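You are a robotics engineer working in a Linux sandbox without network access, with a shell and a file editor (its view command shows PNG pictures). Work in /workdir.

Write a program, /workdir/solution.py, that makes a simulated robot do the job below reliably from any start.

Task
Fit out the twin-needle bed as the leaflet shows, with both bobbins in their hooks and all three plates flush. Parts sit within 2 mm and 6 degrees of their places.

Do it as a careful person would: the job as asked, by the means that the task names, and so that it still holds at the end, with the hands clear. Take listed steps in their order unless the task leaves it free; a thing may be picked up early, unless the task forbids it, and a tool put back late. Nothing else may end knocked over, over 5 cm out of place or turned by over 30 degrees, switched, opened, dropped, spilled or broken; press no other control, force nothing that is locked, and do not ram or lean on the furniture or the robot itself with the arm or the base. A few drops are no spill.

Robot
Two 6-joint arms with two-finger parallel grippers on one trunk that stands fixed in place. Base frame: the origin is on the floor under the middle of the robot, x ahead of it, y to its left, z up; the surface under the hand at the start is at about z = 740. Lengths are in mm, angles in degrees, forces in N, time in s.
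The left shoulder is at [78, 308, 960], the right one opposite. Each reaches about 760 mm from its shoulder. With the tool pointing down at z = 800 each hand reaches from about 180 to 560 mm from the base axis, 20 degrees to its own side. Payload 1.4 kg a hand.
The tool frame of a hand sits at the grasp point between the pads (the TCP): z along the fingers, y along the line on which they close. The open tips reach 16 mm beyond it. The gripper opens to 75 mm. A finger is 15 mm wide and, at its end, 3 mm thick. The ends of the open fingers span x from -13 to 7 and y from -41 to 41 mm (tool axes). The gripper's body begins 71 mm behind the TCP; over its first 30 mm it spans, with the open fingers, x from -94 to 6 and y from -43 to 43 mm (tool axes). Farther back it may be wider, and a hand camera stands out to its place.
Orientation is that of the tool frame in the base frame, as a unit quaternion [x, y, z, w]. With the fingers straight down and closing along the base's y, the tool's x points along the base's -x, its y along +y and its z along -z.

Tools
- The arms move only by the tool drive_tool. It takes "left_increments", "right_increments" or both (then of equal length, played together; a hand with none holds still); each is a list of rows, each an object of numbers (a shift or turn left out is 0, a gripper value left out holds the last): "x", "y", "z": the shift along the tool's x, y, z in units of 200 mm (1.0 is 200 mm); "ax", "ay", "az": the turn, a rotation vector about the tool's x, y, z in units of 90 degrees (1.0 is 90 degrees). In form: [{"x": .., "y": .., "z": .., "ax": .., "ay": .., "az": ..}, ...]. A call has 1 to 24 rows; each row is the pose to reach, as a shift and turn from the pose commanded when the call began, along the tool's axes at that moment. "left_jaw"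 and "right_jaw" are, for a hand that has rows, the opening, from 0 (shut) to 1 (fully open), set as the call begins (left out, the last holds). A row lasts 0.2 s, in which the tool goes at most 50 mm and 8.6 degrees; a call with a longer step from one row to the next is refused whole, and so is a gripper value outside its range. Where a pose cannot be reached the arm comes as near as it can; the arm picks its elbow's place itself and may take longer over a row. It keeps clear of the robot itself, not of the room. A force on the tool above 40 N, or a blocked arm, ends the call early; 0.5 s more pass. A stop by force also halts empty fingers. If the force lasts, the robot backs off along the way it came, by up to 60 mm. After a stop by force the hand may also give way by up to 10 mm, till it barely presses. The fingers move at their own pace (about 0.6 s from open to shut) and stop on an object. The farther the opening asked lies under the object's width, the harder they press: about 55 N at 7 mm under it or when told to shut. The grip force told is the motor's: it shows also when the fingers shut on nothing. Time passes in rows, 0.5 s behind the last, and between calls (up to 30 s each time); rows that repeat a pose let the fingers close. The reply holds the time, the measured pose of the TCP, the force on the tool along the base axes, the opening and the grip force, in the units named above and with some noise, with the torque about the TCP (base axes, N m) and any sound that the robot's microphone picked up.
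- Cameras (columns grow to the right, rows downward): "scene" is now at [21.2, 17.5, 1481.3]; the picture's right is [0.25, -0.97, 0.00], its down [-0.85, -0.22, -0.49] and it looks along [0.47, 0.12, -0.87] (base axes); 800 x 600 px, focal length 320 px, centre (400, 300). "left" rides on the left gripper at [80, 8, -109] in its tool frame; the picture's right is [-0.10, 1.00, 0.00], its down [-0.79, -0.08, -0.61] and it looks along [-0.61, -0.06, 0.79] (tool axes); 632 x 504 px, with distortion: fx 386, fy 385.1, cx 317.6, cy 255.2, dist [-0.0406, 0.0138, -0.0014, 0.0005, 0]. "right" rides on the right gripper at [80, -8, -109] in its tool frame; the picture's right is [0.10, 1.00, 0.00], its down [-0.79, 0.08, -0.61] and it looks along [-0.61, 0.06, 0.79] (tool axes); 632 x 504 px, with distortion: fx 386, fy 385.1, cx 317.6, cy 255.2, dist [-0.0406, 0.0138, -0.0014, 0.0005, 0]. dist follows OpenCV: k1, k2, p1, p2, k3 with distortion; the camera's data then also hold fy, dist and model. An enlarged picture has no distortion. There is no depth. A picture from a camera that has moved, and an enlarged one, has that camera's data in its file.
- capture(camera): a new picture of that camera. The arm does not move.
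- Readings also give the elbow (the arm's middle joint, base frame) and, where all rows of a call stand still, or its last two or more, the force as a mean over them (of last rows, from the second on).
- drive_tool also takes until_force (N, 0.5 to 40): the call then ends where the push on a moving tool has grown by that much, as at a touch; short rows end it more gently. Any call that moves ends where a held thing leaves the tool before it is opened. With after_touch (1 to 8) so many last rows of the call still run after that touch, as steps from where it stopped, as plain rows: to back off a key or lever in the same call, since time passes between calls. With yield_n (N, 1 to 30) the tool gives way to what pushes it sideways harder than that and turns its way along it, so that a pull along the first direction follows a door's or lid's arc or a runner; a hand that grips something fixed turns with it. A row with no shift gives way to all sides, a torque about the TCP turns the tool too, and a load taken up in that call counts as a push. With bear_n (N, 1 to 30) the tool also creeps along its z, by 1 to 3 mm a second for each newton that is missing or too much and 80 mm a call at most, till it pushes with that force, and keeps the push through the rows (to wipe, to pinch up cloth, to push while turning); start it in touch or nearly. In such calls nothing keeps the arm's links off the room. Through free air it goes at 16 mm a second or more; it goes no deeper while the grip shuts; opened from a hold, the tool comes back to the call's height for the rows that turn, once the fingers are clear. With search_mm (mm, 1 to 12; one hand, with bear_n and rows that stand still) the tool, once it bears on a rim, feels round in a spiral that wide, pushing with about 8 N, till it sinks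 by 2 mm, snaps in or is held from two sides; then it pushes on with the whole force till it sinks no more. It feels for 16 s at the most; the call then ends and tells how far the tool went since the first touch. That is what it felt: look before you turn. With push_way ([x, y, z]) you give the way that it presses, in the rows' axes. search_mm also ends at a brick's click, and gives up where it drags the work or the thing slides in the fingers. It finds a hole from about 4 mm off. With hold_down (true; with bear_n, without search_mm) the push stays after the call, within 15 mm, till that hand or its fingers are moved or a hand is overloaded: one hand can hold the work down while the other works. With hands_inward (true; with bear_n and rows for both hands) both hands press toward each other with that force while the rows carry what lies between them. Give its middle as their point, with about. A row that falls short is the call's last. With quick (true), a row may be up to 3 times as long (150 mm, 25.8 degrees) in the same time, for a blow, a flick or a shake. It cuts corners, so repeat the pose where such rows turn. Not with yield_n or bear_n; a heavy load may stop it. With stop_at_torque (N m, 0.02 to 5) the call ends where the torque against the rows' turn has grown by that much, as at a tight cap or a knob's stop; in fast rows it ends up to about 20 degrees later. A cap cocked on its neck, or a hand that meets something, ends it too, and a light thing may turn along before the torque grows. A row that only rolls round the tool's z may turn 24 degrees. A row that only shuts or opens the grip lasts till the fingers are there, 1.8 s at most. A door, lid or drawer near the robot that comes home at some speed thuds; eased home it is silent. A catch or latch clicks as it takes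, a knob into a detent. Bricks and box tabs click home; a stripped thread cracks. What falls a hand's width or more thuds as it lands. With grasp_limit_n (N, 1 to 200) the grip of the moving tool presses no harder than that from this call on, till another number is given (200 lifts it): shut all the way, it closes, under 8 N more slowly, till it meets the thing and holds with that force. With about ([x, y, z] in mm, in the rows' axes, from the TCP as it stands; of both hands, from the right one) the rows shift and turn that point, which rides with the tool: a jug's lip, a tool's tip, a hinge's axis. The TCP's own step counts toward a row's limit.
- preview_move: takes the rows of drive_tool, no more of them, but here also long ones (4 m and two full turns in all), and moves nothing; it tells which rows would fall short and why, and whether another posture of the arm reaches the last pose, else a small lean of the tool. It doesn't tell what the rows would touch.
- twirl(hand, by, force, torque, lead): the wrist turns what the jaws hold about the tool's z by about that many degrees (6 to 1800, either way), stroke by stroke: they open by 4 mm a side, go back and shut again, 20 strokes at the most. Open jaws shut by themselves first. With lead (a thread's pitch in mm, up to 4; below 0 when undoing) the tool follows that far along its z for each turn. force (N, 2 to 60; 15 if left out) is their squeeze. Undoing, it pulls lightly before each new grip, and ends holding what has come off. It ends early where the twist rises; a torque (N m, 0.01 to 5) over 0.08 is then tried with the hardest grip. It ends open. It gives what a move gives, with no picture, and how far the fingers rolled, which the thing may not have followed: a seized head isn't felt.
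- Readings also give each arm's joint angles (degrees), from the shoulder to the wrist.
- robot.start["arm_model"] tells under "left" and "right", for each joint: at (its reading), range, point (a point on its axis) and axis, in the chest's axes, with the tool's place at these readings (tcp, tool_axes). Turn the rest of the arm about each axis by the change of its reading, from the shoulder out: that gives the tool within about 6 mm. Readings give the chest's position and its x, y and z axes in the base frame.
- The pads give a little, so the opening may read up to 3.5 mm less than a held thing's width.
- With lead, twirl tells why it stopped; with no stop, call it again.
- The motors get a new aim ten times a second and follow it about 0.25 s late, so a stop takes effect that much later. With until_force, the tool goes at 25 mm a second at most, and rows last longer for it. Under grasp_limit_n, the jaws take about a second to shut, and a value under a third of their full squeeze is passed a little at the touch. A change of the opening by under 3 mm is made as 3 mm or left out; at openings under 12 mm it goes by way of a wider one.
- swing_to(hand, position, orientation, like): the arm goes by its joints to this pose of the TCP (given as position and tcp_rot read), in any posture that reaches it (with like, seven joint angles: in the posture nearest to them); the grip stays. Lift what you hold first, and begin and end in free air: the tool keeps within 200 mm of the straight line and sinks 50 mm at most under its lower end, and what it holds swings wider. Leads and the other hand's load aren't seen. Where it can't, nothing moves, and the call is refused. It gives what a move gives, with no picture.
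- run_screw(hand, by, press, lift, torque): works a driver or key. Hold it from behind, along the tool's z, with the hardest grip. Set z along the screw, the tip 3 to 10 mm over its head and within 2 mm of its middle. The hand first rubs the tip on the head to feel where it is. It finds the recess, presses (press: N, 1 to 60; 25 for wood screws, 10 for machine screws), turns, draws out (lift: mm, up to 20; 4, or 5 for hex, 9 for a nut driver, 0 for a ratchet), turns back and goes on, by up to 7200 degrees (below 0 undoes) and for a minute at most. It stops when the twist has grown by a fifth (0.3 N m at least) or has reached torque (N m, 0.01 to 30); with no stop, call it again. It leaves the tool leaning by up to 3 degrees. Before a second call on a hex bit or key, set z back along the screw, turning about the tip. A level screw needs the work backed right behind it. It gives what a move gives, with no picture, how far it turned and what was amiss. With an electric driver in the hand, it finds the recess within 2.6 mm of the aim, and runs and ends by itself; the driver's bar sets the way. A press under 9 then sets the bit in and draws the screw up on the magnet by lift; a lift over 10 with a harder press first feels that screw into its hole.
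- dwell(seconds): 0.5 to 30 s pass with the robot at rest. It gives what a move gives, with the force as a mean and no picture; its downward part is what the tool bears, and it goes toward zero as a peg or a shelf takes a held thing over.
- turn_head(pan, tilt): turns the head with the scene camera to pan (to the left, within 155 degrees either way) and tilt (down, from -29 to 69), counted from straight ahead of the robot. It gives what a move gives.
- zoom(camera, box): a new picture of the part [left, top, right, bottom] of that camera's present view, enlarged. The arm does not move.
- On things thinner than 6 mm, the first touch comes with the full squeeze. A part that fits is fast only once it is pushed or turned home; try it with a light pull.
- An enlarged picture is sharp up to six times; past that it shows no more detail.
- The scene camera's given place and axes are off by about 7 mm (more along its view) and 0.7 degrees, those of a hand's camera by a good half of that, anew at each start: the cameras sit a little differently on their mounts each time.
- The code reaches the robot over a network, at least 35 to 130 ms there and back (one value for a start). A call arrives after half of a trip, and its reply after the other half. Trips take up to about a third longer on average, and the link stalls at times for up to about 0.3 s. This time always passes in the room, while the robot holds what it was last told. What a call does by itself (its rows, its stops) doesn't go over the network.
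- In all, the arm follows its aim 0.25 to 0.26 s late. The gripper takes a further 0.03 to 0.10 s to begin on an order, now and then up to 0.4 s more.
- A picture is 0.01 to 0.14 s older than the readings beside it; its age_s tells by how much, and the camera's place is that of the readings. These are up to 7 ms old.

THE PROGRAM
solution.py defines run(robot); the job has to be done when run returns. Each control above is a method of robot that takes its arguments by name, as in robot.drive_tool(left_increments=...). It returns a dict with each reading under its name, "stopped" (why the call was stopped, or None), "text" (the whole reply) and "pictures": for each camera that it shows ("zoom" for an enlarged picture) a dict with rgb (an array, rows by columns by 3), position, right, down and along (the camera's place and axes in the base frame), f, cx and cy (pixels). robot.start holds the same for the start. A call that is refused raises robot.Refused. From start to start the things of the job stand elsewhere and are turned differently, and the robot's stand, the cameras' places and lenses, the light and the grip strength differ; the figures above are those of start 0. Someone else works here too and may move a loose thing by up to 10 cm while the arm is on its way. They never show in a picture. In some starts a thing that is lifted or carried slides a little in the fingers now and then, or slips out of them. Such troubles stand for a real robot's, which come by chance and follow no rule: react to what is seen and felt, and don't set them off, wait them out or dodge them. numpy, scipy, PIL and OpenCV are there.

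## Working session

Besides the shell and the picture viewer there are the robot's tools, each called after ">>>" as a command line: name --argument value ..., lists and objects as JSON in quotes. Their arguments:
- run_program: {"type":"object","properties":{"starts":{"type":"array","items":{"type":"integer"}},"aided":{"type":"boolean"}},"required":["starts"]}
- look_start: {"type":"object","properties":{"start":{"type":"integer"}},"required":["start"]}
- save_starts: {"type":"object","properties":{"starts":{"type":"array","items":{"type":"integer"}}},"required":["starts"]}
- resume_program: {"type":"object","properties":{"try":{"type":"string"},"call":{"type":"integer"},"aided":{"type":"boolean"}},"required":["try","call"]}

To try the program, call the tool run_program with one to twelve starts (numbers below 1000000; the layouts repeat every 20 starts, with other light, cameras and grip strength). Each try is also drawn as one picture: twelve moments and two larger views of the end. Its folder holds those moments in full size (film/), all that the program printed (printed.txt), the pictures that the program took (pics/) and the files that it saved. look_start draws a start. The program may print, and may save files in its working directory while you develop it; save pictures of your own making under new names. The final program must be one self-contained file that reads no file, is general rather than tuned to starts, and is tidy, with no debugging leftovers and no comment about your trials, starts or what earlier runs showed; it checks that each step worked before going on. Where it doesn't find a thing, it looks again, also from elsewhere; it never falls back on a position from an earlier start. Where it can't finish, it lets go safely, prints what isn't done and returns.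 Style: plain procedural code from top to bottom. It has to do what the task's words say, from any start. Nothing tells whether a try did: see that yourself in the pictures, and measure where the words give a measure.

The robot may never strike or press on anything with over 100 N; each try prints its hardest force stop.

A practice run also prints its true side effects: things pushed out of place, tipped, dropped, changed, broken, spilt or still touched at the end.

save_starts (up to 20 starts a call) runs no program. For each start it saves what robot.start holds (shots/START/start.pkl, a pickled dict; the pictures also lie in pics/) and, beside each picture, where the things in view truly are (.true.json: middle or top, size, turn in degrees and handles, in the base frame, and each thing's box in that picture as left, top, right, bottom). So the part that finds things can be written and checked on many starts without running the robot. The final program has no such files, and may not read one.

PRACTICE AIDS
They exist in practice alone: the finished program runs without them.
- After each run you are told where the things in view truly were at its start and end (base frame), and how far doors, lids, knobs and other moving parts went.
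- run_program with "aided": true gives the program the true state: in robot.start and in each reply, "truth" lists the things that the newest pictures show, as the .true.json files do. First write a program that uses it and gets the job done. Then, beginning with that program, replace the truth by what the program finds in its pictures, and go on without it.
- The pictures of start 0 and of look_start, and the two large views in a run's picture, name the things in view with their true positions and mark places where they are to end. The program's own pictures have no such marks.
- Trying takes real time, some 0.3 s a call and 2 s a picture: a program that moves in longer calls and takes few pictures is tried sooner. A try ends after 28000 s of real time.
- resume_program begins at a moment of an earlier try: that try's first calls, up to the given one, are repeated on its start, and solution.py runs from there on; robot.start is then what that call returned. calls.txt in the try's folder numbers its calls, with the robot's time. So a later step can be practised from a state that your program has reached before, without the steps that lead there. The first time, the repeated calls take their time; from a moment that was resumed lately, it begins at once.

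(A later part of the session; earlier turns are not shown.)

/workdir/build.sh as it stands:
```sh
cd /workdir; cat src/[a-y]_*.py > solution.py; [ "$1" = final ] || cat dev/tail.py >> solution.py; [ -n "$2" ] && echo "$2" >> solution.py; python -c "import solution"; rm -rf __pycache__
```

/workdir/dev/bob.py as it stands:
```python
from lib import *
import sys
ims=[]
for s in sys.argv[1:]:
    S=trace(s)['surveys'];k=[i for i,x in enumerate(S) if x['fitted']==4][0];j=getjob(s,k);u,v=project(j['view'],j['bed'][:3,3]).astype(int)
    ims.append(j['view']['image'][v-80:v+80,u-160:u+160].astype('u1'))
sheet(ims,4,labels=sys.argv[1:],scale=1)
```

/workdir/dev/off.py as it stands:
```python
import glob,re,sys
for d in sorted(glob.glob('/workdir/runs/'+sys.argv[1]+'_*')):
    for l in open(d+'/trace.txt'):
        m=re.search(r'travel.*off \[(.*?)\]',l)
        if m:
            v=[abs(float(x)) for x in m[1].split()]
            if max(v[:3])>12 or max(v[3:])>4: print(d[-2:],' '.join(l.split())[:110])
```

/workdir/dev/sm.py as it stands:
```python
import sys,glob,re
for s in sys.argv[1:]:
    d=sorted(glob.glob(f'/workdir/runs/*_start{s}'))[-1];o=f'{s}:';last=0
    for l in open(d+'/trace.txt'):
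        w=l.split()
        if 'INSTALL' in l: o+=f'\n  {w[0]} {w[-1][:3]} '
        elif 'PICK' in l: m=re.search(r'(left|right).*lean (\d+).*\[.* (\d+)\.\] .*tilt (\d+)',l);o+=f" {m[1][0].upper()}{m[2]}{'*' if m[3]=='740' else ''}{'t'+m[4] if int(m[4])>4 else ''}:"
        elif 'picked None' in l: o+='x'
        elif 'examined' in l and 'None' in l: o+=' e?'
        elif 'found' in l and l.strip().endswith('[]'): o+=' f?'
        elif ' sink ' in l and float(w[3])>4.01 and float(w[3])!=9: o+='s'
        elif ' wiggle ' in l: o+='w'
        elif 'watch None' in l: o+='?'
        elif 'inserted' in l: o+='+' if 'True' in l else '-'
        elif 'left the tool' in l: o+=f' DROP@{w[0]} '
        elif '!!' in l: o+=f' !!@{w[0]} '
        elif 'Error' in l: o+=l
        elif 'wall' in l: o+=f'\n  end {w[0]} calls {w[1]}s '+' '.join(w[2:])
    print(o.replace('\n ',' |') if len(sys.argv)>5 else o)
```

>>> run_program --starts '[59,58,57]'

```text
start 59: the program ran to its end; ended at 263 s after 136 calls; force stops 0; side effects: twin cover is still touched; picture: runs/031_start59/film.png
truly, at the start (base frame, mm): topstitch bobbin middle [485.0, -241.0, 762.0], turned -82.0 degrees; hook cover middle [426.0, 276.0, 765.0], turned -1.0 degrees; topstitch bobbin middle [545.0, -233.0, 762.0], turned -82.0 degrees; hook cover middle [525.0, 274.0, 765.0], turned -1.0 degrees; twin feed dog middle [426.0, -249.0, 762.0], turned 8.0 degrees; brass throat plate middle [336.0, 278.0, 759.0], turned -1.0 degrees; edge guide middle [361.0, -257.0, 758.0], turned -82.0 degrees; plate board middle [435.0, 276.0, 748.0], turned -91.0 degrees; bobbin board middle [451.0, -245.0, 750.0], turned -82.0 degrees
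truly, at the end (base frame, mm): hook cover middle [425.0, 276.0, 765.0], turned -1.0 degrees; hook cover middle [364.0, 16.0, 756.0], turned -45.0 degrees; brass throat plate middle [336.0, 278.0, 759.0], turned -1.0 degrees; edge guide middle [361.0, -257.0, 758.0], turned -82.0 degrees; bobbin board middle [451.0, -245.0, 750.0], turned -82.0 degrees; plate board middle [435.0, 276.0, 748.0], turned -91.0 degrees; leaflet middle [786.0, 121.0, 873.0], turned -89.0 degrees
                ^^^^^^^^^^^^^^^^^^^^^^^^^
RuntimeError: CAP

start 58: the program ran to its end; ended at 244 s after 136 calls; force stops 0; side effects: twin cover is still touched; picture: runs/031_start58/film.png
truly, at the start (base frame, mm): topstitch bobbin middle [423.0, -68.0, 762.0], turned -113.0 degrees; hook cover middle [423.0, 412.0, 765.0], turned 4.0 degrees; topstitch bobbin middle [479.0, -91.0, 762.0], turned -113.0 degrees; hook cover middle [523.0, 419.0, 765.0], turned 4.0 degrees; twin feed dog middle [368.0, -45.0, 762.0], turned -23.0 degrees; brass throat plate middle [333.0, 406.0, 759.0], turned 4.0 degrees; edge guide middle [308.0, -19.0, 758.0], turned -113.0 degrees; plate board middle [433.0, 412.0, 748.0], turned -86.0 degrees; tension disc middle [550.0, -465.0, 759.0], turned -90.0 degrees; tension disc middle [610.0, -465.0, 759.0], turned -90.0 degrees
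truly, at the end (base frame, mm): topstitch bobbin middle [423.0, -68.0, 762.0], turned -113.0 degrees; hook cover middle [550.0, 109.0, 804.0], turned -90.0 degrees; topstitch bobbin middle [479.0, -91.0, 762.0], turned -113.0 degrees; hook cover middle [523.0, 419.0, 765.0], turned 4.0 degrees; twin feed dog middle [368.0, -45.0, 762.0], turned -23.0 degrees; brass throat plate middle [333.0, 406.0, 759.0], turned 4.0 degrees; edge guide middle [308.0, -19.0, 758.0], turned -113.0 degrees; bobbin board middle [391.0, -54.0, 750.0], turned -113.0 degrees; leaflet middle [749.0, 270.0, 873.0], turned -90.0 degrees; tension disc middle [550.0, -465.0, 759.0], turned -90.0 degrees; plate board middle [433.0, 412.0, 748.0], turned -86.0 degrees; tension disc middle [610.0, -465.0, 759.0], turned -90.0 degrees; disc board middle [610.0, -525.0, 750.0], turned -90.0 degrees; leaflet middle [781.0, -170.0, 873.0], turned 90.0 degrees; blue kit box lid flap middle [929.0, 50.0, 741.0], turned to 0.0 degrees (shut 90.0, open 0.0); felt washer middle [670.0, -465.0, 759.0], turned -90.0 degrees
truly, parts that move: blue kit box lid flap turns from 90 (shut) to 0 (open) degrees: 0 at the start, 0 to 0 on the way, 0 at the end
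                ^^^^^^^^^^^^^^^^^^^^^^^^^
RuntimeError: CAP

start 57: the program ran to its end; ended at 238 s after 136 calls; force stops 0; side effects: twin cover is still touched; picture: runs/031_start57/film.png
truly, at the start (base frame, mm): topstitch bobbin middle [525.0, -214.0, 762.0], turned -108.0 degrees; hook cover middle [389.0, 238.0, 765.0], turned 15.0 degrees; topstitch bobbin middle [582.0, -232.0, 762.0], turned -108.0 degrees; hook cover middle [485.0, 265.0, 765.0], turned 15.0 degrees; twin feed dog middle [468.0, -195.0, 762.0], turned -18.0 degrees; brass throat plate middle [302.0, 214.0, 759.0], turned 15.0 degrees; edge guide middle [406.0, -174.0, 758.0], turned -108.0 degrees; bobbin board middle [492.0, -203.0, 750.0], turned -108.0 degrees; plate board middle [398.0, 241.0, 748.0], turned -75.0 degrees
truly, at the end (base frame, mm): topstitch bobbin middle [525.0, -214.0, 762.0], turned -108.0 degrees; hook cover middle [550.0, 9.0, 804.0], turned 90.0 degrees; topstitch bobbin middle [582.0, -232.0, 762.0], turned -108.0 degrees; hook cover middle [485.0, 265.0, 765.0], turned 15.0 degrees; twin feed dog middle [468.0, -195.0, 762.0], turned -18.0 degrees; brass throat plate middle [302.0, 214.0, 759.0], turned 15.0 degrees; edge guide middle [406.0, -174.0, 758.0], turned -108.0 degrees; bobbin board middle [492.0, -203.0, 750.0], turned -108.0 degrees; leaflet middle [749.0, 170.0, 873.0], turned -90.0 degrees; plate board middle [398.0, 241.0, 748.0], turned -75.0 degrees; tension disc middle [550.0, -565.0, 759.0], turned -90.0 degrees; leaflet middle [781.0, -270.0, 873.0], turned 90.0 degrees; tension disc middle [610.0, -565.0, 759.0], turned -90.0 degrees; disc board middle [610.0, -625.0, 750.0], turned -90.0 degrees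; felt washer middle [670.0, -565.0, 759.0], turned -90.0 degrees
truly, parts that move: blue kit box lid flap turns from 90 (shut) to 0 (open) degrees: 0 at the start, 0 to 0 on the way, 0 at the end
                ^^^^^^^^^^^^^^^^^^^^^^^^^
RuntimeError: CAP
```

```bash
cd /workdir && python dev/sm.py 59 58 57 | grep -v "^Runt\|^$"; for s in 59 58 57; do echo == $s; grep -E "PICK|!!|found" runs/031_start$s/trace.txt | awk '$1>45' | cut -c1-170 | head -14; done
```

```text
59:
  22 cov  L34: DROP@47 - L138*t178: !!@74  e? R14*: R30:    if _T['calls'] > CAP: raise RuntimeError('CAP')
  end 136 calls 263s wall 300 cpu 67
58:
  23 cov  L22t6: DROP@52 - e? L22: DROP@96 - L22:s    if _T['calls'] > CAP: raise RuntimeError('CAP')
  end 136 calls 244s wall 302 cpu 77
57:
  23 cov  L30: DROP@46 - L130*t179: !!@82  L30:sw+    if _T['calls'] > CAP: raise RuntimeError('CAP')
  end 136 calls 237s wall 281 cpu 55
== 59
  47    72 !! TEST left the tool [450.5  -42.06 854.25]
  56    78  found hook cover [([366.0, -19.0, 757.0], -75, 176), ([191.0, 293.0, 753.0], 91, 103), ([287.0, 293.0, 754.0], -88, 110)]
  61   110   PICK hook cover left cost 529 lean 138 w 69 [357. -30. 755.] -74 [370.  20. 740.] -15 tilt 178 108
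  74   134 !! TEST tilt before release 138 (sup 0.74), unpivoted 77
  85   146  found hook cover [([374.0, 24.0, 737.0], -16, 2)]
  99   175  found hook cover [([281.0, -7.0, 738.0], 164, 3)]
 107   210   PICK hook cover right cost 41 lean 14 w 26 [279.  -5. 741.] -17 [370.  20. 740.] -135 tilt 0 0
 129   254   PICK hook cover right cost 21 lean 30 w 12 [368.  16. 740.] 45 [551. -47. 796.] 0 tilt 0 0
== 58
  52    79 !! TEST left the tool [441.33 117.79 854.87]
  61    84  found hook cover [([330.0, 135.0, 750.0], -31, 1), ([314.0, 354.0, 756.0], 178, 114), ([490.0, 614.0, 758.0], 26, 114)]
  74   119  found hook cover [([308.0, 76.0, 738.0], 147, 2), ([506.0, 571.0, 753.0], 28, 108)]
  78   145   PICK hook cover left cost 11 lean 22 w 12 [302.  71. 741.] -33 [538. 117. 796.] 0 tilt 0 0
  96   169 !! STOPPED drive_tool stopped in row 4 (left hand): the held thing left the tool; the commanded pose is now the measured one
 106   175  found hook cover [([308.0, 74.0, 738.0], 142, 2), ([310.0, 354.0, 756.0], 178, 114)]
 110   204   PICK hook cover left cost 12 lean 22 w 12 [302.  68. 741.] -37 [538. 117. 796.] 0 tilt 0 0
== 57
  46    69 !! TEST left the tool [463.83  18.64 851.28]
  55    74  found hook cover [([381.0, 6.0, 749.0], 33, 177), ([199.0, 313.0, 752.0], -87, 77), ([226.0, 360.0, 756.0], 94, 152)]
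  63   117   PICK hook cover left cost 512 lean 130 w 69 [376.   1. 760.] -148 [370.  20. 740.] -15 tilt 179 100
  82   152 !! TEST tilt before release 69 (sup 0.69), unpivoted 76
  93   164  found hook cover [([375.0, 28.0, 741.0], 164, 1)]
  97   186   PICK hook cover left cost 29 lean 30 w 12 [375.  20. 741.] -15 [562.  14. 796.] -1 tilt 0 0
```

```bash
cd /workdir && rm -rf tmp/src_v5 && cp -r src tmp/src_v5 && sh build.sh dev "CAP = 1200"; df -h /workdir | tail -1
```

```text
/dev/vda        252G  9.6G   72G  12% /
```

>>> run_program --starts '[74,75,76,77,78,79,80,81,82,83,90,92]'

```text
start 74: the program ran to its end; ended at 650 s after 408 calls; force stops 0; side effects: none; picture: runs/032_start74/film.png
truly, at the start (base frame, mm): topstitch bobbin middle [483.0, -124.0, 762.0], turned -121.0 degrees; hook cover middle [427.0, 324.0, 765.0], turned 10.0 degrees; topstitch bobbin middle [534.0, -155.0, 762.0], turned -121.0 degrees; hook cover middle [525.0, 342.0, 765.0], turned 10.0 degrees; twin feed dog middle [432.0, -92.0, 762.0], turned -31.0 degrees; brass throat plate middle [338.0, 307.0, 759.0], turned 10.0 degrees; edge guide middle [377.0, -58.0, 758.0], turned -121.0 degrees; bobbin board middle [453.0, -105.0, 750.0], turned -121.0 degrees; plate board middle [437.0, 325.0, 748.0], turned -80.0 degrees
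truly, at the end (base frame, mm): hook cover middle [550.0, 59.0, 804.0], turned -90.0 degrees; hook cover middle [550.0, 161.0, 804.0], turned -90.0 degrees; twin feed dog middle [550.0, 110.0, 794.0], turned 90.0 degrees; brass throat plate middle [550.0, 110.0, 798.0], turned 89.0 degrees; edge guide middle [491.0, 61.0, 809.0], turned -89.0 degrees; plate board middle [437.0, 325.0, 748.0], turned -80.0 degrees; tension disc middle [550.0, -515.0, 759.0], turned -90.0 degrees; tension disc middle [610.0, -515.0, 759.0], turned -90.0 degrees; disc board middle [610.0, -575.0, 750.0], turned -90.0 degrees; bobbin board middle [453.0, -105.0, 750.0], turned -122.0 degrees; felt washer middle [670.0, -515.0, 759.0], turned -90.0 degrees
truly, parts that move: blue kit box lid flap turns from 90 (shut) to 0 (open) degrees: 0 at the start, 0 to 0 on the way, 0 at the end
The bed is fitted out.

start 75: the program ran to its end; ended at 561 s after 400 calls; force stops 0; side effects: none; picture: runs/032_start75/film.png
truly, at the start (base frame, mm): topstitch bobbin middle [439.0, -101.0, 762.0], turned -124.0 degrees; hook cover middle [367.0, 279.0, 765.0], turned 12.0 degrees; topstitch bobbin middle [489.0, -134.0, 762.0], turned -124.0 degrees; hook cover middle [465.0, 300.0, 765.0], turned 12.0 degrees; twin feed dog middle [389.0, -68.0, 762.0], turned -34.0 degrees; brass throat plate middle [279.0, 260.0, 759.0], turned 12.0 degrees; edge guide middle [335.0, -31.0, 758.0], turned -124.0 degrees; plate board middle [377.0, 281.0, 748.0], turned -78.0 degrees; bobbin board middle [410.0, -82.0, 750.0], turned -124.0 degrees
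truly, at the end (base frame, mm): topstitch bobbin middle [550.0, 162.0, 787.0], turned -72.0 degrees; hook cover middle [550.0, 59.0, 804.0], turned 90.0 degrees; topstitch bobbin middle [550.0, 58.0, 787.0], turned -98.0 degrees; hook cover middle [550.0, 160.0, 804.0], turned 90.0 degrees; twin feed dog middle [550.0, 110.0, 794.0], turned 90.0 degrees; brass throat plate middle [550.0, 110.0, 798.0], turned 90.0 degrees; edge guide middle [491.0, 61.0, 809.0], turned -90.0 degrees; plate board middle [377.0, 281.0, 748.0], turned -78.0 degrees; tension disc middle [550.0, -515.0, 759.0], turned -90.0 degrees; tension disc middle [610.0, -515.0, 759.0], turned -90.0 degrees; disc board middle [610.0, -575.0, 750.0], turned -90.0 degrees; bobbin board middle [410.0, -81.0, 750.0], turned -124.0 degrees; felt washer middle [670.0, -515.0, 759.0], turned -90.0 degrees
truly, parts that move: blue kit box lid flap turns from 90 (shut) to 0 (open) degrees: 0 at the start, 0 to 0 on the way, 0 at the end
The bed is fitted out.

start 76: the program ran to its end; ended at 612 s after 398 calls; force stops 0; side effects: none; picture: runs/032_start76/film.png
truly, at the start (base frame, mm): topstitch bobbin middle [512.0, -153.0, 762.0], turned -90.0 degrees; hook cover middle [352.0, 339.0, 765.0], turned -6.0 degrees; topstitch bobbin middle [572.0, -154.0, 762.0], turned -90.0 degrees; hook cover middle [451.0, 328.0, 765.0], turned -6.0 degrees; twin feed dog middle [452.0, -153.0, 762.0], turned 0.0 degrees; brass throat plate middle [262.0, 348.0, 759.0], turned -6.0 degrees; edge guide middle [387.0, -152.0, 758.0], turned -90.0 degrees; bobbin board middle [477.0, -153.0, 750.0], turned -90.0 degrees; plate board middle [362.0, 338.0, 748.0], turned -96.0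 degrees; tension disc middle [550.0, -515.0, 759.0], turned -90.0 degrees
truly, at the end (base frame, mm): hook cover middle [550.0, 59.0, 804.0], turned -90.0 degrees; hook cover middle [550.0, 160.0, 804.0], turned -90.0 degrees; twin feed dog middle [550.0, 110.0, 794.0], turned 90.0 degrees; brass throat plate middle [550.0, 110.0, 798.0], turned -90.0 degrees; edge guide middle [491.0, 61.0, 809.0], turned -90.0 degrees; plate board middle [362.0, 338.0, 748.0], turned -96.0 degrees; tension disc middle [550.0, -515.0, 759.0], turned -90.0 degrees; tension disc middle [610.0, -515.0, 759.0], turned -90.0 degrees; bobbin board middle [477.0, -153.0, 750.0], turned -90.0 degrees; disc board middle [610.0, -575.0, 750.0], turned -90.0 degrees; felt washer middle [670.0, -515.0, 759.0], turned -90.0 degrees
truly, parts that move: blue kit box lid flap turns from 90 (shut) to 0 (open) degrees: 0 at the start, 0 to 0 on the way, 0 at the end
The bed is fitted out.

start 77: the program ran to its end; ended at 593 s after 397 calls; force stops 0; side effects: none; picture: runs/032_start77/film.png
truly, at the start (base frame, mm): topstitch bobbin middle [525.0, -214.0, 762.0], turned -108.0 degrees; hook cover middle [389.0, 238.0, 765.0], turned 15.0 degrees; topstitch bobbin middle [582.0, -232.0, 762.0], turned -108.0 degrees; hook cover middle [485.0, 265.0, 765.0], turned 15.0 degrees; twin feed dog middle [468.0, -195.0, 762.0], turned -18.0 degrees; brass throat plate middle [302.0, 214.0, 759.0], turned 15.0 degrees; edge guide middle [406.0, -174.0, 758.0], turned -108.0 degrees; bobbin board middle [492.0, -203.0, 750.0], turned -108.0 degrees; plate board middle [398.0, 241.0, 748.0], turned -75.0 degrees
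truly, at the end (base frame, mm): hook cover middle [550.0, 9.0, 804.0], turned 90.0 degrees; hook cover middle [550.0, 110.0, 804.0], turned 90.0 degrees; twin feed dog middle [550.0, 60.0, 794.0], turned 89.0 degrees; brass throat plate middle [550.0, 60.0, 798.0], turned 90.0 degrees; edge guide middle [491.0, 10.0, 809.0], turned -90.0 degrees; plate board middle [398.0, 241.0, 748.0], turned -75.0 degrees; tension disc middle [550.0, -565.0, 759.0], turned -90.0 degrees; bobbin board middle [492.0, -203.0, 750.0], turned -108.0 degrees; tension disc middle [610.0, -565.0, 759.0], turned -90.0 degrees; disc board middle [610.0, -625.0, 750.0], turned -90.0 degrees; felt washer middle [670.0, -565.0, 759.0], turned -90.0 degrees
truly, parts that move: blue kit box lid flap turns from 90 (shut) to 0 (open) degrees: 0 at the start, 0 to 0 on the way, 0 at the end
The bed is fitted out.

start 78: the program ran to its end; ended at 519 s after 360 calls; force stops 0; side effects: none; picture: runs/032_start78/film.png
truly, at the start (base frame, mm): topstitch bobbin middle [423.0, -68.0, 762.0], turned -113.0 degrees; hook cover middle [423.0, 412.0, 765.0], turned 4.0 degrees; topstitch bobbin middle [479.0, -91.0, 762.0], turned -113.0 degrees; hook cover middle [523.0, 419.0, 765.0], turned 4.0 degrees; twin feed dog middle [368.0, -45.0, 762.0], turned -23.0 degrees; brass throat plate middle [333.0, 406.0, 759.0], turned 4.0 degrees; edge guide middle [308.0, -19.0, 758.0], turned -113.0 degrees; bobbin board middle [391.0, -54.0, 750.0], turned -113.0 degrees; plate board middle [433.0, 412.0, 748.0], turned -86.0 degrees
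truly, at the end (base frame, mm): topstitch bobbin middle [550.0, 212.0, 787.0], turned -78.0 degrees; hook cover middle [550.0, 109.0, 804.0], turned -90.0 degrees; topstitch bobbin middle [550.0, 108.0, 787.0], turned -95.0 degrees; hook cover middle [550.0, 210.0, 804.0], turned -90.0 degrees; twin feed dog middle [550.0, 160.0, 794.0], turned 90.0 degrees; brass throat plate middle [550.0, 160.0, 798.0], turned -90.0 degrees; edge guide middle [491.0, 111.0, 809.0], turned -90.0 degrees; plate board middle [433.0, 412.0, 748.0], turned -86.0 degrees; tension disc middle [550.0, -465.0, 759.0], turned -90.0 degrees; tension disc middle [610.0, -465.0, 759.0], turned -90.0 degrees; disc board middle [610.0, -525.0, 750.0], turned -90.0 degrees; felt washer middle [670.0, -465.0, 759.0], turned -90.0 degrees
truly, parts that move: blue kit box lid flap turns from 90 (shut) to 0 (open) degrees: 0 at the start, 0 to 0 on the way, 0 at the end
The bed is fitted out.

start 79: the program ran to its end; ended at 618 s after 429 calls; force stops 0; side effects: none; picture: runs/032_start79/film.png
truly, at the start (base frame, mm): topstitch bobbin middle [485.0, -241.0, 762.0], turned -82.0 degrees; hook cover middle [426.0, 276.0, 765.0], turned -1.0 degrees; topstitch bobbin middle [545.0, -233.0, 762.0], turned -82.0 degrees; hook cover middle [525.0, 274.0, 765.0], turned -1.0 degrees; twin feed dog middle [426.0, -249.0, 762.0], turned 8.0 degrees; brass throat plate middle [336.0, 278.0, 759.0], turned -1.0 degrees; edge guide middle [361.0, -257.0, 758.0], turned -82.0 degrees; plate board middle [435.0, 276.0, 748.0], turned -91.0 degrees; bobbin board middle [451.0, -245.0, 750.0], turned -82.0 degrees; tension disc middle [550.0, -615.0, 759.0], turned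 -90.0 degrees
truly, at the end (base frame, mm): hook cover middle [550.0, -40.0, 804.0], turned -90.0 degrees; hook cover middle [550.0, 60.0, 804.0], turned -90.0 degrees; twin feed dog middle [550.0, 10.0, 794.0], turned -90.0 degrees; brass throat plate middle [550.0, 10.0, 798.0], turned -90.0 degrees; edge guide middle [491.0, -40.0, 809.0], turned -90.0 degrees; plate board middle [435.0, 276.0, 748.0], turned -91.0 degrees; bobbin board middle [451.0, -245.0, 750.0], turned -82.0 degrees; tension disc middle [610.0, -615.0, 759.0], turned -90.0 degrees; disc board middle [610.0, -675.0, 750.0], turned -90.0 degrees; felt washer middle [670.0, -615.0, 759.0], turned -90.0 degrees
truly, parts that move: blue kit box lid flap turns from 90 (shut) to 0 (open) degrees: 0 at the start, 0 to 0 on the way, 0 at the end
The bed is fitted out.

start 80: the program ran to its end; ended at 589 s after 386 calls; force stops 0; side effects: none; picture: runs/032_start80/film.png
truly, at the start (base frame, mm): topstitch bobbin middle [446.0, -134.0, 762.0], turned -98.0 degrees; hook cover middle [406.0, 343.0, 765.0], turned 3.0 degrees; topstitch bobbin middle [506.0, -142.0, 762.0], turned -98.0 degrees; hook cover middle [506.0, 348.0, 765.0], turned 3.0 degrees; twin feed dog middle [387.0, -126.0, 762.0], turned -8.0 degrees; brass throat plate middle [316.0, 338.0, 759.0], turned 3.0 degrees; edge guide middle [322.0, -117.0, 758.0], turned -98.0 degrees; bobbin board middle [411.0, -130.0, 750.0], turned -98.0 degrees; plate board middle [416.0, 343.0, 748.0], turned -87.0 degrees
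truly, at the end (base frame, mm): hook cover middle [550.0, 161.0, 804.0], turned -90.0 degrees; hook cover middle [550.0, 59.0, 804.0], turned -90.0 degrees; twin feed dog middle [550.0, 110.0, 794.0], turned 90.0 degrees; brass throat plate middle [550.0, 110.0, 798.0], turned -90.0 degrees; edge guide middle [491.0, 61.0, 809.0], turned -90.0 degrees; plate board middle [416.0, 343.0, 748.0], turned -87.0 degrees; tension disc middle [550.0, -515.0, 759.0], turned -90.0 degrees; tension disc middle [610.0, -515.0, 759.0], turned -90.0 degrees; disc board middle [610.0, -575.0, 750.0], turned -90.0 degrees; bobbin board middle [411.0, -129.0, 750.0], turned -98.0 degrees; felt washer middle [670.0, -515.0, 759.0], turned -90.0 degrees
truly, parts that move: blue kit box lid flap turns from 90 (shut) to 0 (open) degrees: 0 at the start, 0 to 0 on the way, 0 at the end
The bed is fitted out.

start 81: the program ran to its end; ended at 696 s after 459 calls; force stops 0; side effects: none; picture: runs/032_start81/film.png
truly, at the start (base frame, mm): topstitch bobbin middle [497.0, -155.0, 762.0], turned -104.0 degrees; hook cover middle [465.0, 282.0, 765.0], turned -1.0 degrees; topstitch bobbin middle [555.0, -170.0, 762.0], turned -104.0 degrees; hook cover middle [565.0, 280.0, 765.0], turned -1.0 degrees; twin feed dog middle [439.0, -140.0, 762.0], turned -14.0 degrees; brass throat plate middle [375.0, 284.0, 759.0], turned -1.0 degrees; edge guide middle [376.0, -124.0, 758.0], turned -104.0 degrees; bobbin board middle [463.0, -146.0, 750.0], turned -104.0 degrees; plate board middle [475.0, 282.0, 748.0], turned -91.0 degrees
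truly, at the end (base frame, mm): hook cover middle [550.0, 9.0, 804.0], turned -90.0 degrees; hook cover middle [550.0, 110.0, 804.0], turned 90.0 degrees; twin feed dog middle [550.0, 60.0, 794.0], turned 90.0 degrees; brass throat plate middle [550.0, 60.0, 798.0], turned -90.0 degrees; edge guide middle [491.0, 11.0, 809.0], turned -89.0 degrees; plate board middle [475.0, 282.0, 748.0], turned -91.0 degrees; tension disc middle [550.0, -565.0, 759.0], turned -90.0 degrees; bobbin board middle [463.0, -147.0, 750.0], turned -104.0 degrees; tension disc middle [610.0, -565.0, 759.0], turned -90.0 degrees; disc board middle [610.0, -625.0, 750.0], turned -90.0 degrees; felt washer middle [670.0, -565.0, 759.0], turned -90.0 degrees
truly, parts that move: blue kit box lid flap turns from 90 (shut) to 0 (open) degrees: 0 at the start, 0 to 0 on the way, 0 at the end
The bed is fitted out.

start 82: the program ran to its end; ended at 706 s after 477 calls; force stops 0; side effects: none; picture: runs/032_start82/film.png
truly, at the start (base frame, mm): topstitch bobbin middle [460.0, -176.0, 762.0], turned -109.0 degrees; hook cover middle [426.0, 312.0, 765.0], turned -6.0 degrees; topstitch bobbin middle [516.0, -196.0, 762.0], turned -109.0 degrees; hook cover middle [526.0, 301.0, 765.0], turned -6.0 degrees; twin feed dog middle [403.0, -157.0, 762.0], turned -19.0 degrees; brass throat plate middle [337.0, 322.0, 759.0], turned -6.0 degrees; edge guide middle [342.0, -135.0, 758.0], turned -109.0 degrees; bobbin board middle [427.0, -165.0, 750.0], turned -109.0 degrees; plate board middle [436.0, 311.0, 748.0], turned -96.0 degrees
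truly, at the end (base frame, mm): hook cover middle [600.0, 9.0, 804.0], turned -90.0 degrees; hook cover middle [600.0, 111.0, 804.0], turned -90.0 degrees; twin feed dog middle [600.0, 60.0, 794.0], turned 90.0 degrees; brass throat plate middle [600.0, 60.0, 798.0], turned -90.0 degrees; edge guide middle [541.0, 11.0, 809.0], turned -90.0 degrees; plate board middle [436.0, 311.0, 748.0], turned -96.0 degrees; bobbin board middle [427.0, -165.0, 750.0], turned -109.0 degrees; tension disc middle [600.0, -565.0, 759.0], turned -90.0 degrees; tension disc middle [660.0, -565.0, 759.0], turned -90.0 degrees
truly, parts that move: blue kit box lid flap turns from 90 (shut) to 0 (open) degrees: 0 at the start, 0 to 0 on the way, 0 at the end
The bed is fitted out.

start 83: the program ran to its end; ended at 907 s after 595 calls; force stops 0; side effects: none; picture: runs/032_start83/film.png
truly, at the start (base frame, mm): topstitch bobbin middle [539.0, -195.0, 762.0], turned -56.0 degrees; hook cover middle [444.0, 232.0, 765.0], turned 17.0 degrees; topstitch bobbin middle [588.0, -161.0, 762.0], turned -56.0 degrees; hook cover middle [540.0, 262.0, 765.0], turned 17.0 degrees; twin feed dog middle [489.0, -229.0, 762.0], turned 34.0 degrees; brass throat plate middle [358.0, 206.0, 759.0], turned 17.0 degrees; edge guide middle [435.0, -264.0, 758.0], turned -56.0 degrees; plate board middle [454.0, 235.0, 748.0], turned -73.0 degrees; bobbin board middle [509.0, -215.0, 750.0], turned -56.0 degrees
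truly, at the end (base frame, mm): hook cover middle [600.0, 9.0, 804.0], turned 90.0 degrees; hook cover middle [600.0, 110.0, 804.0], turned 90.0 degrees; twin feed dog middle [600.0, 60.0, 794.0], turned 91.0 degrees; brass throat plate middle [600.0, 60.0, 798.0], turned 90.0 degrees; edge guide middle [541.0, 10.0, 809.0], turned -90.0 degrees; plate board middle [454.0, 235.0, 748.0], turned -73.0 degrees; bobbin board middle [509.0, -215.0, 750.0], turned -56.0 degrees; tension disc middle [600.0, -565.0, 759.0], turned -90.0 degrees; tension disc middle [660.0, -565.0, 759.0], turned -90.0 degrees
truly, parts that move: blue kit box lid flap turns from 90 (shut) to 0 (open) degrees: 0 at the start, 0 to 0 on the way, 0 at the end
The bed is fitted out.

start 90: the program ran to its end; ended at 694 s after 460 calls; force stops 0; side effects: none; picture: runs/032_start90/film.png
truly, at the start (base frame, mm): topstitch bobbin middle [556.0, -237.0, 762.0], turned -111.0 degrees; hook cover middle [411.0, 286.0, 765.0], turned -3.0 degrees; topstitch bobbin middle [611.0, -258.0, 762.0], turned -111.0 degrees; hook cover middle [511.0, 281.0, 765.0], turned -3.0 degrees; twin feed dog middle [500.0, -215.0, 762.0], turned -21.0 degrees; brass throat plate middle [322.0, 290.0, 759.0], turned -3.0 degrees; edge guide middle [439.0, -191.0, 758.0], turned -111.0 degrees; plate board middle [421.0, 285.0, 748.0], turned -93.0 degrees; bobbin board middle [523.0, -224.0, 750.0], turned -111.0 degrees
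truly, at the end (base frame, mm): hook cover middle [600.0, 9.0, 804.0], turned 90.0 degrees; hook cover middle [600.0, 110.0, 804.0], turned 90.0 degrees; twin feed dog middle [600.0, 60.0, 794.0], turned 91.0 degrees; brass throat plate middle [600.0, 60.0, 798.0], turned 90.0 degrees; edge guide middle [541.0, 10.0, 809.0], turned -90.0 degrees; plate board middle [421.0, 285.0, 748.0], turned -93.0 degrees; bobbin board middle [523.0, -224.0, 750.0], turned -111.0 degrees; tension disc middle [600.0, -565.0, 759.0], turned -90.0 degrees; tension disc middle [660.0, -565.0, 759.0], turned -90.0 degrees
truly, parts that move: blue kit box lid flap turns from 90 (shut) to 0 (open) degrees: 0 at the start, 0 to 0 on the way, 0 at the end
The bed is fitted out.

start 92: the program ran to its end; ended at 747 s after 487 calls; force stops 0; side effects: none; picture: runs/032_start92/film.png
truly, at the start (base frame, mm): topstitch bobbin middle [570.0, -271.0, 762.0], turned -76.0 degrees; hook cover middle [482.0, 223.0, 765.0], turned 2.0 degrees; topstitch bobbin middle [629.0, -257.0, 762.0], turned -76.0 degrees; hook cover middle [581.0, 227.0, 765.0], turned 2.0 degrees; twin feed dog middle [512.0, -286.0, 762.0], turned 14.0 degrees; brass throat plate middle [392.0, 220.0, 759.0], turned 2.0 degrees; edge guide middle [449.0, -301.0, 758.0], turned -76.0 degrees; plate board middle [492.0, 223.0, 748.0], turned -88.0 degrees; bobbin board middle [536.0, -280.0, 750.0], turned -76.0 degrees
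truly, at the end (base frame, mm): hook cover middle [600.0, -40.0, 804.0], turned -90.0 degrees; hook cover middle [600.0, 60.0, 804.0], turned -90.0 degrees; twin feed dog middle [600.0, 10.0, 794.0], turned 90.0 degrees; brass throat plate middle [600.0, 10.0, 798.0], turned 90.0 degrees; edge guide middle [541.0, -40.0, 809.0], turned -90.0 degrees; plate board middle [492.0, 223.0, 748.0], turned -88.0 degrees; bobbin board middle [536.0, -280.0, 750.0], turned -76.0 degrees; tension disc middle [600.0, -615.0, 759.0], turned -90.0 degrees
truly, parts that move: blue kit box lid flap turns from 90 (shut) to 0 (open) degrees: 0 at the start, 0 to 0 on the way, 0 at the end
The bed is fitted out.
```

```bash
cd /workdir && python dev/sm.py 74 75 76 77 78 79 80 81 82 83 90 92; grep -h '!!' runs/032_*/trace.txt | cut -c1-200 | head -30; cd dev; python off.py 032 | head -20; python bob.py 74 75 76 77 78 79 80 81 82 83 90 92
```

```text
74: | 23 bob  L34:s+ | 76 bob  R34:s+ | 119 dog  R14*: L22:s+ | 183 pla  L22: DROP@204 - L22t8:sw+ | 250 cov  L26:sw+ | 295 cov  L18:sw+ | 353 gui  L18:s+ | end 408 calls 649s wall 1155 cpu 104
75: | 23 bob  L30:s+ | 72 bob  L38:s+ | 121 dog  L22:s+ | 166 pla  L22:sw+ | 230 cov  L30:sw+ | 285 cov  L18:sw+ | 346 gui  L18:s+ | end 400 calls 560s wall 1055 cpu 91
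76: | 23 bob  R14*: e? L18:s+ | 93 bob  R34:sw+ | 141 dog  R14*: L22:s+ | 206 pla  L18:sw+ | 259 cov  L26:sww+ | 308 cov  L18:sw+ | 351 gui  L30:s+ | end 398 calls 611s wall 1122 cpu 105
77: | 23 bob  R14*: L22:s+ | 94 bob  R34:s+ | 134 dog  R14*: L26:s+ | 204 pla  L22:sw+ | 256 cov  L30:sw+ | 294 cov  L22:sw+ | 346 gui  R26:s+ | end 397 calls 593s wall 1071 cpu 91
78: | 23 bob  L18:s+ | 63 bob  L30:s+ | 101 dog  L18:s+ | 140 pla  L14:sw+ | 209 cov  L22:sw+ | 252 cov  L14:sw+ | 303 gui  L14:s+ | end 360 calls 518s wall 1026 cpu 89
79: | 22 bob  R38:s+ | 74 bob  R26:s+ | 123 dog  R34:s+ | 164 pla  L30:sw+ | 204 cov  L14*: R30:sww+ | 294 cov  L26:sw+ | 355 gui  R18:s+ | end 429 calls 617s wall 1080 cpu 92
80: | 23 bob  L34:s+ | 72 bob  R14*: L30:s+ | 133 dog  L30:s+ | 174 pla  L22:sw+ | 224 cov  L30:sw+ | 272 cov  L22:sw+ | 326 gui  L22:s+ | end 386 calls 588s wall 1090 cpu 93
81: | 23 bob  R14*: L22:s+ | 99 bob  R30:s+ | 138 dog  R14*: e? L26:s+ | 249 pla  L26:sw+ | 298 cov  L30:sww+ | 346 cov  L22:sww+ | 406 gui  L26:s+ | end 459 calls 696s wall 1176 cpu 111
82: | 23 bob  R14*: L30:s+ | 90 bob  R14*: L38:s+ | 154 dog  R14*: L34:s+ | 228 pla  L34:sw+ | 286 cov  L38:sw+ | 347 cov  L30:sww+ | 422 gui  L30:sw+ | end 477 calls 706s wall 1217 cpu 99
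83: | 23 bob  R14*: L30:s+ | 81 bob  R30*: L38:sw+ | 162 dog  R14*: L34:s+ | 234 pla  L34:sw+ | 292 cov  L38:sw+ | 358 cov  L30:swsw+ | 473 gui  R38:sssswsw+ | end 595 calls 906s wall 1458 cpu 110
90: | 23 bob  R22*: L34:s+ | 98 bob  R38:s+ | 153 dog  R14*: L38:swwsw+ | 243 pla  L34:sw+ | 294 cov  L42:sw+ | 349 cov  L34:sw+ | 406 gui  R34:sw+ | end 460 calls 694s wall 1161 cpu 96
92: | 24 bob  R22*: L34:s+ | 80 bob  R34:s+ | 131 dog  R42:s+ | 189 pla  L38:sw+ | 239 cov  L14*: R34:sw+ | 319 cov  L22*: DROP@349  L34:sw+ | 432 gui  R26:s+ | end 487 calls 746s wall 1215 cpu 112
 204   323 !! STOPPED drive_tool stopped in row 15 (left hand): the held thing left the tool; the commanded pose is now the measured one
 349   548 !! STOPPED drive_tool stopped in row 9 (left hand): the held thing left the tool; the commanded pose is now the measured one
74 205 324 travel left [546.54 115.72 844.06] off [-167.5 92.38 -48.86 -0.35 -0.12 50.07] w 0.0
92 350 549 travel left [371.66 22.18 808.35] off [114.12 186.83 -0.57 4.36 -0.36 20.47] w 0.0
```

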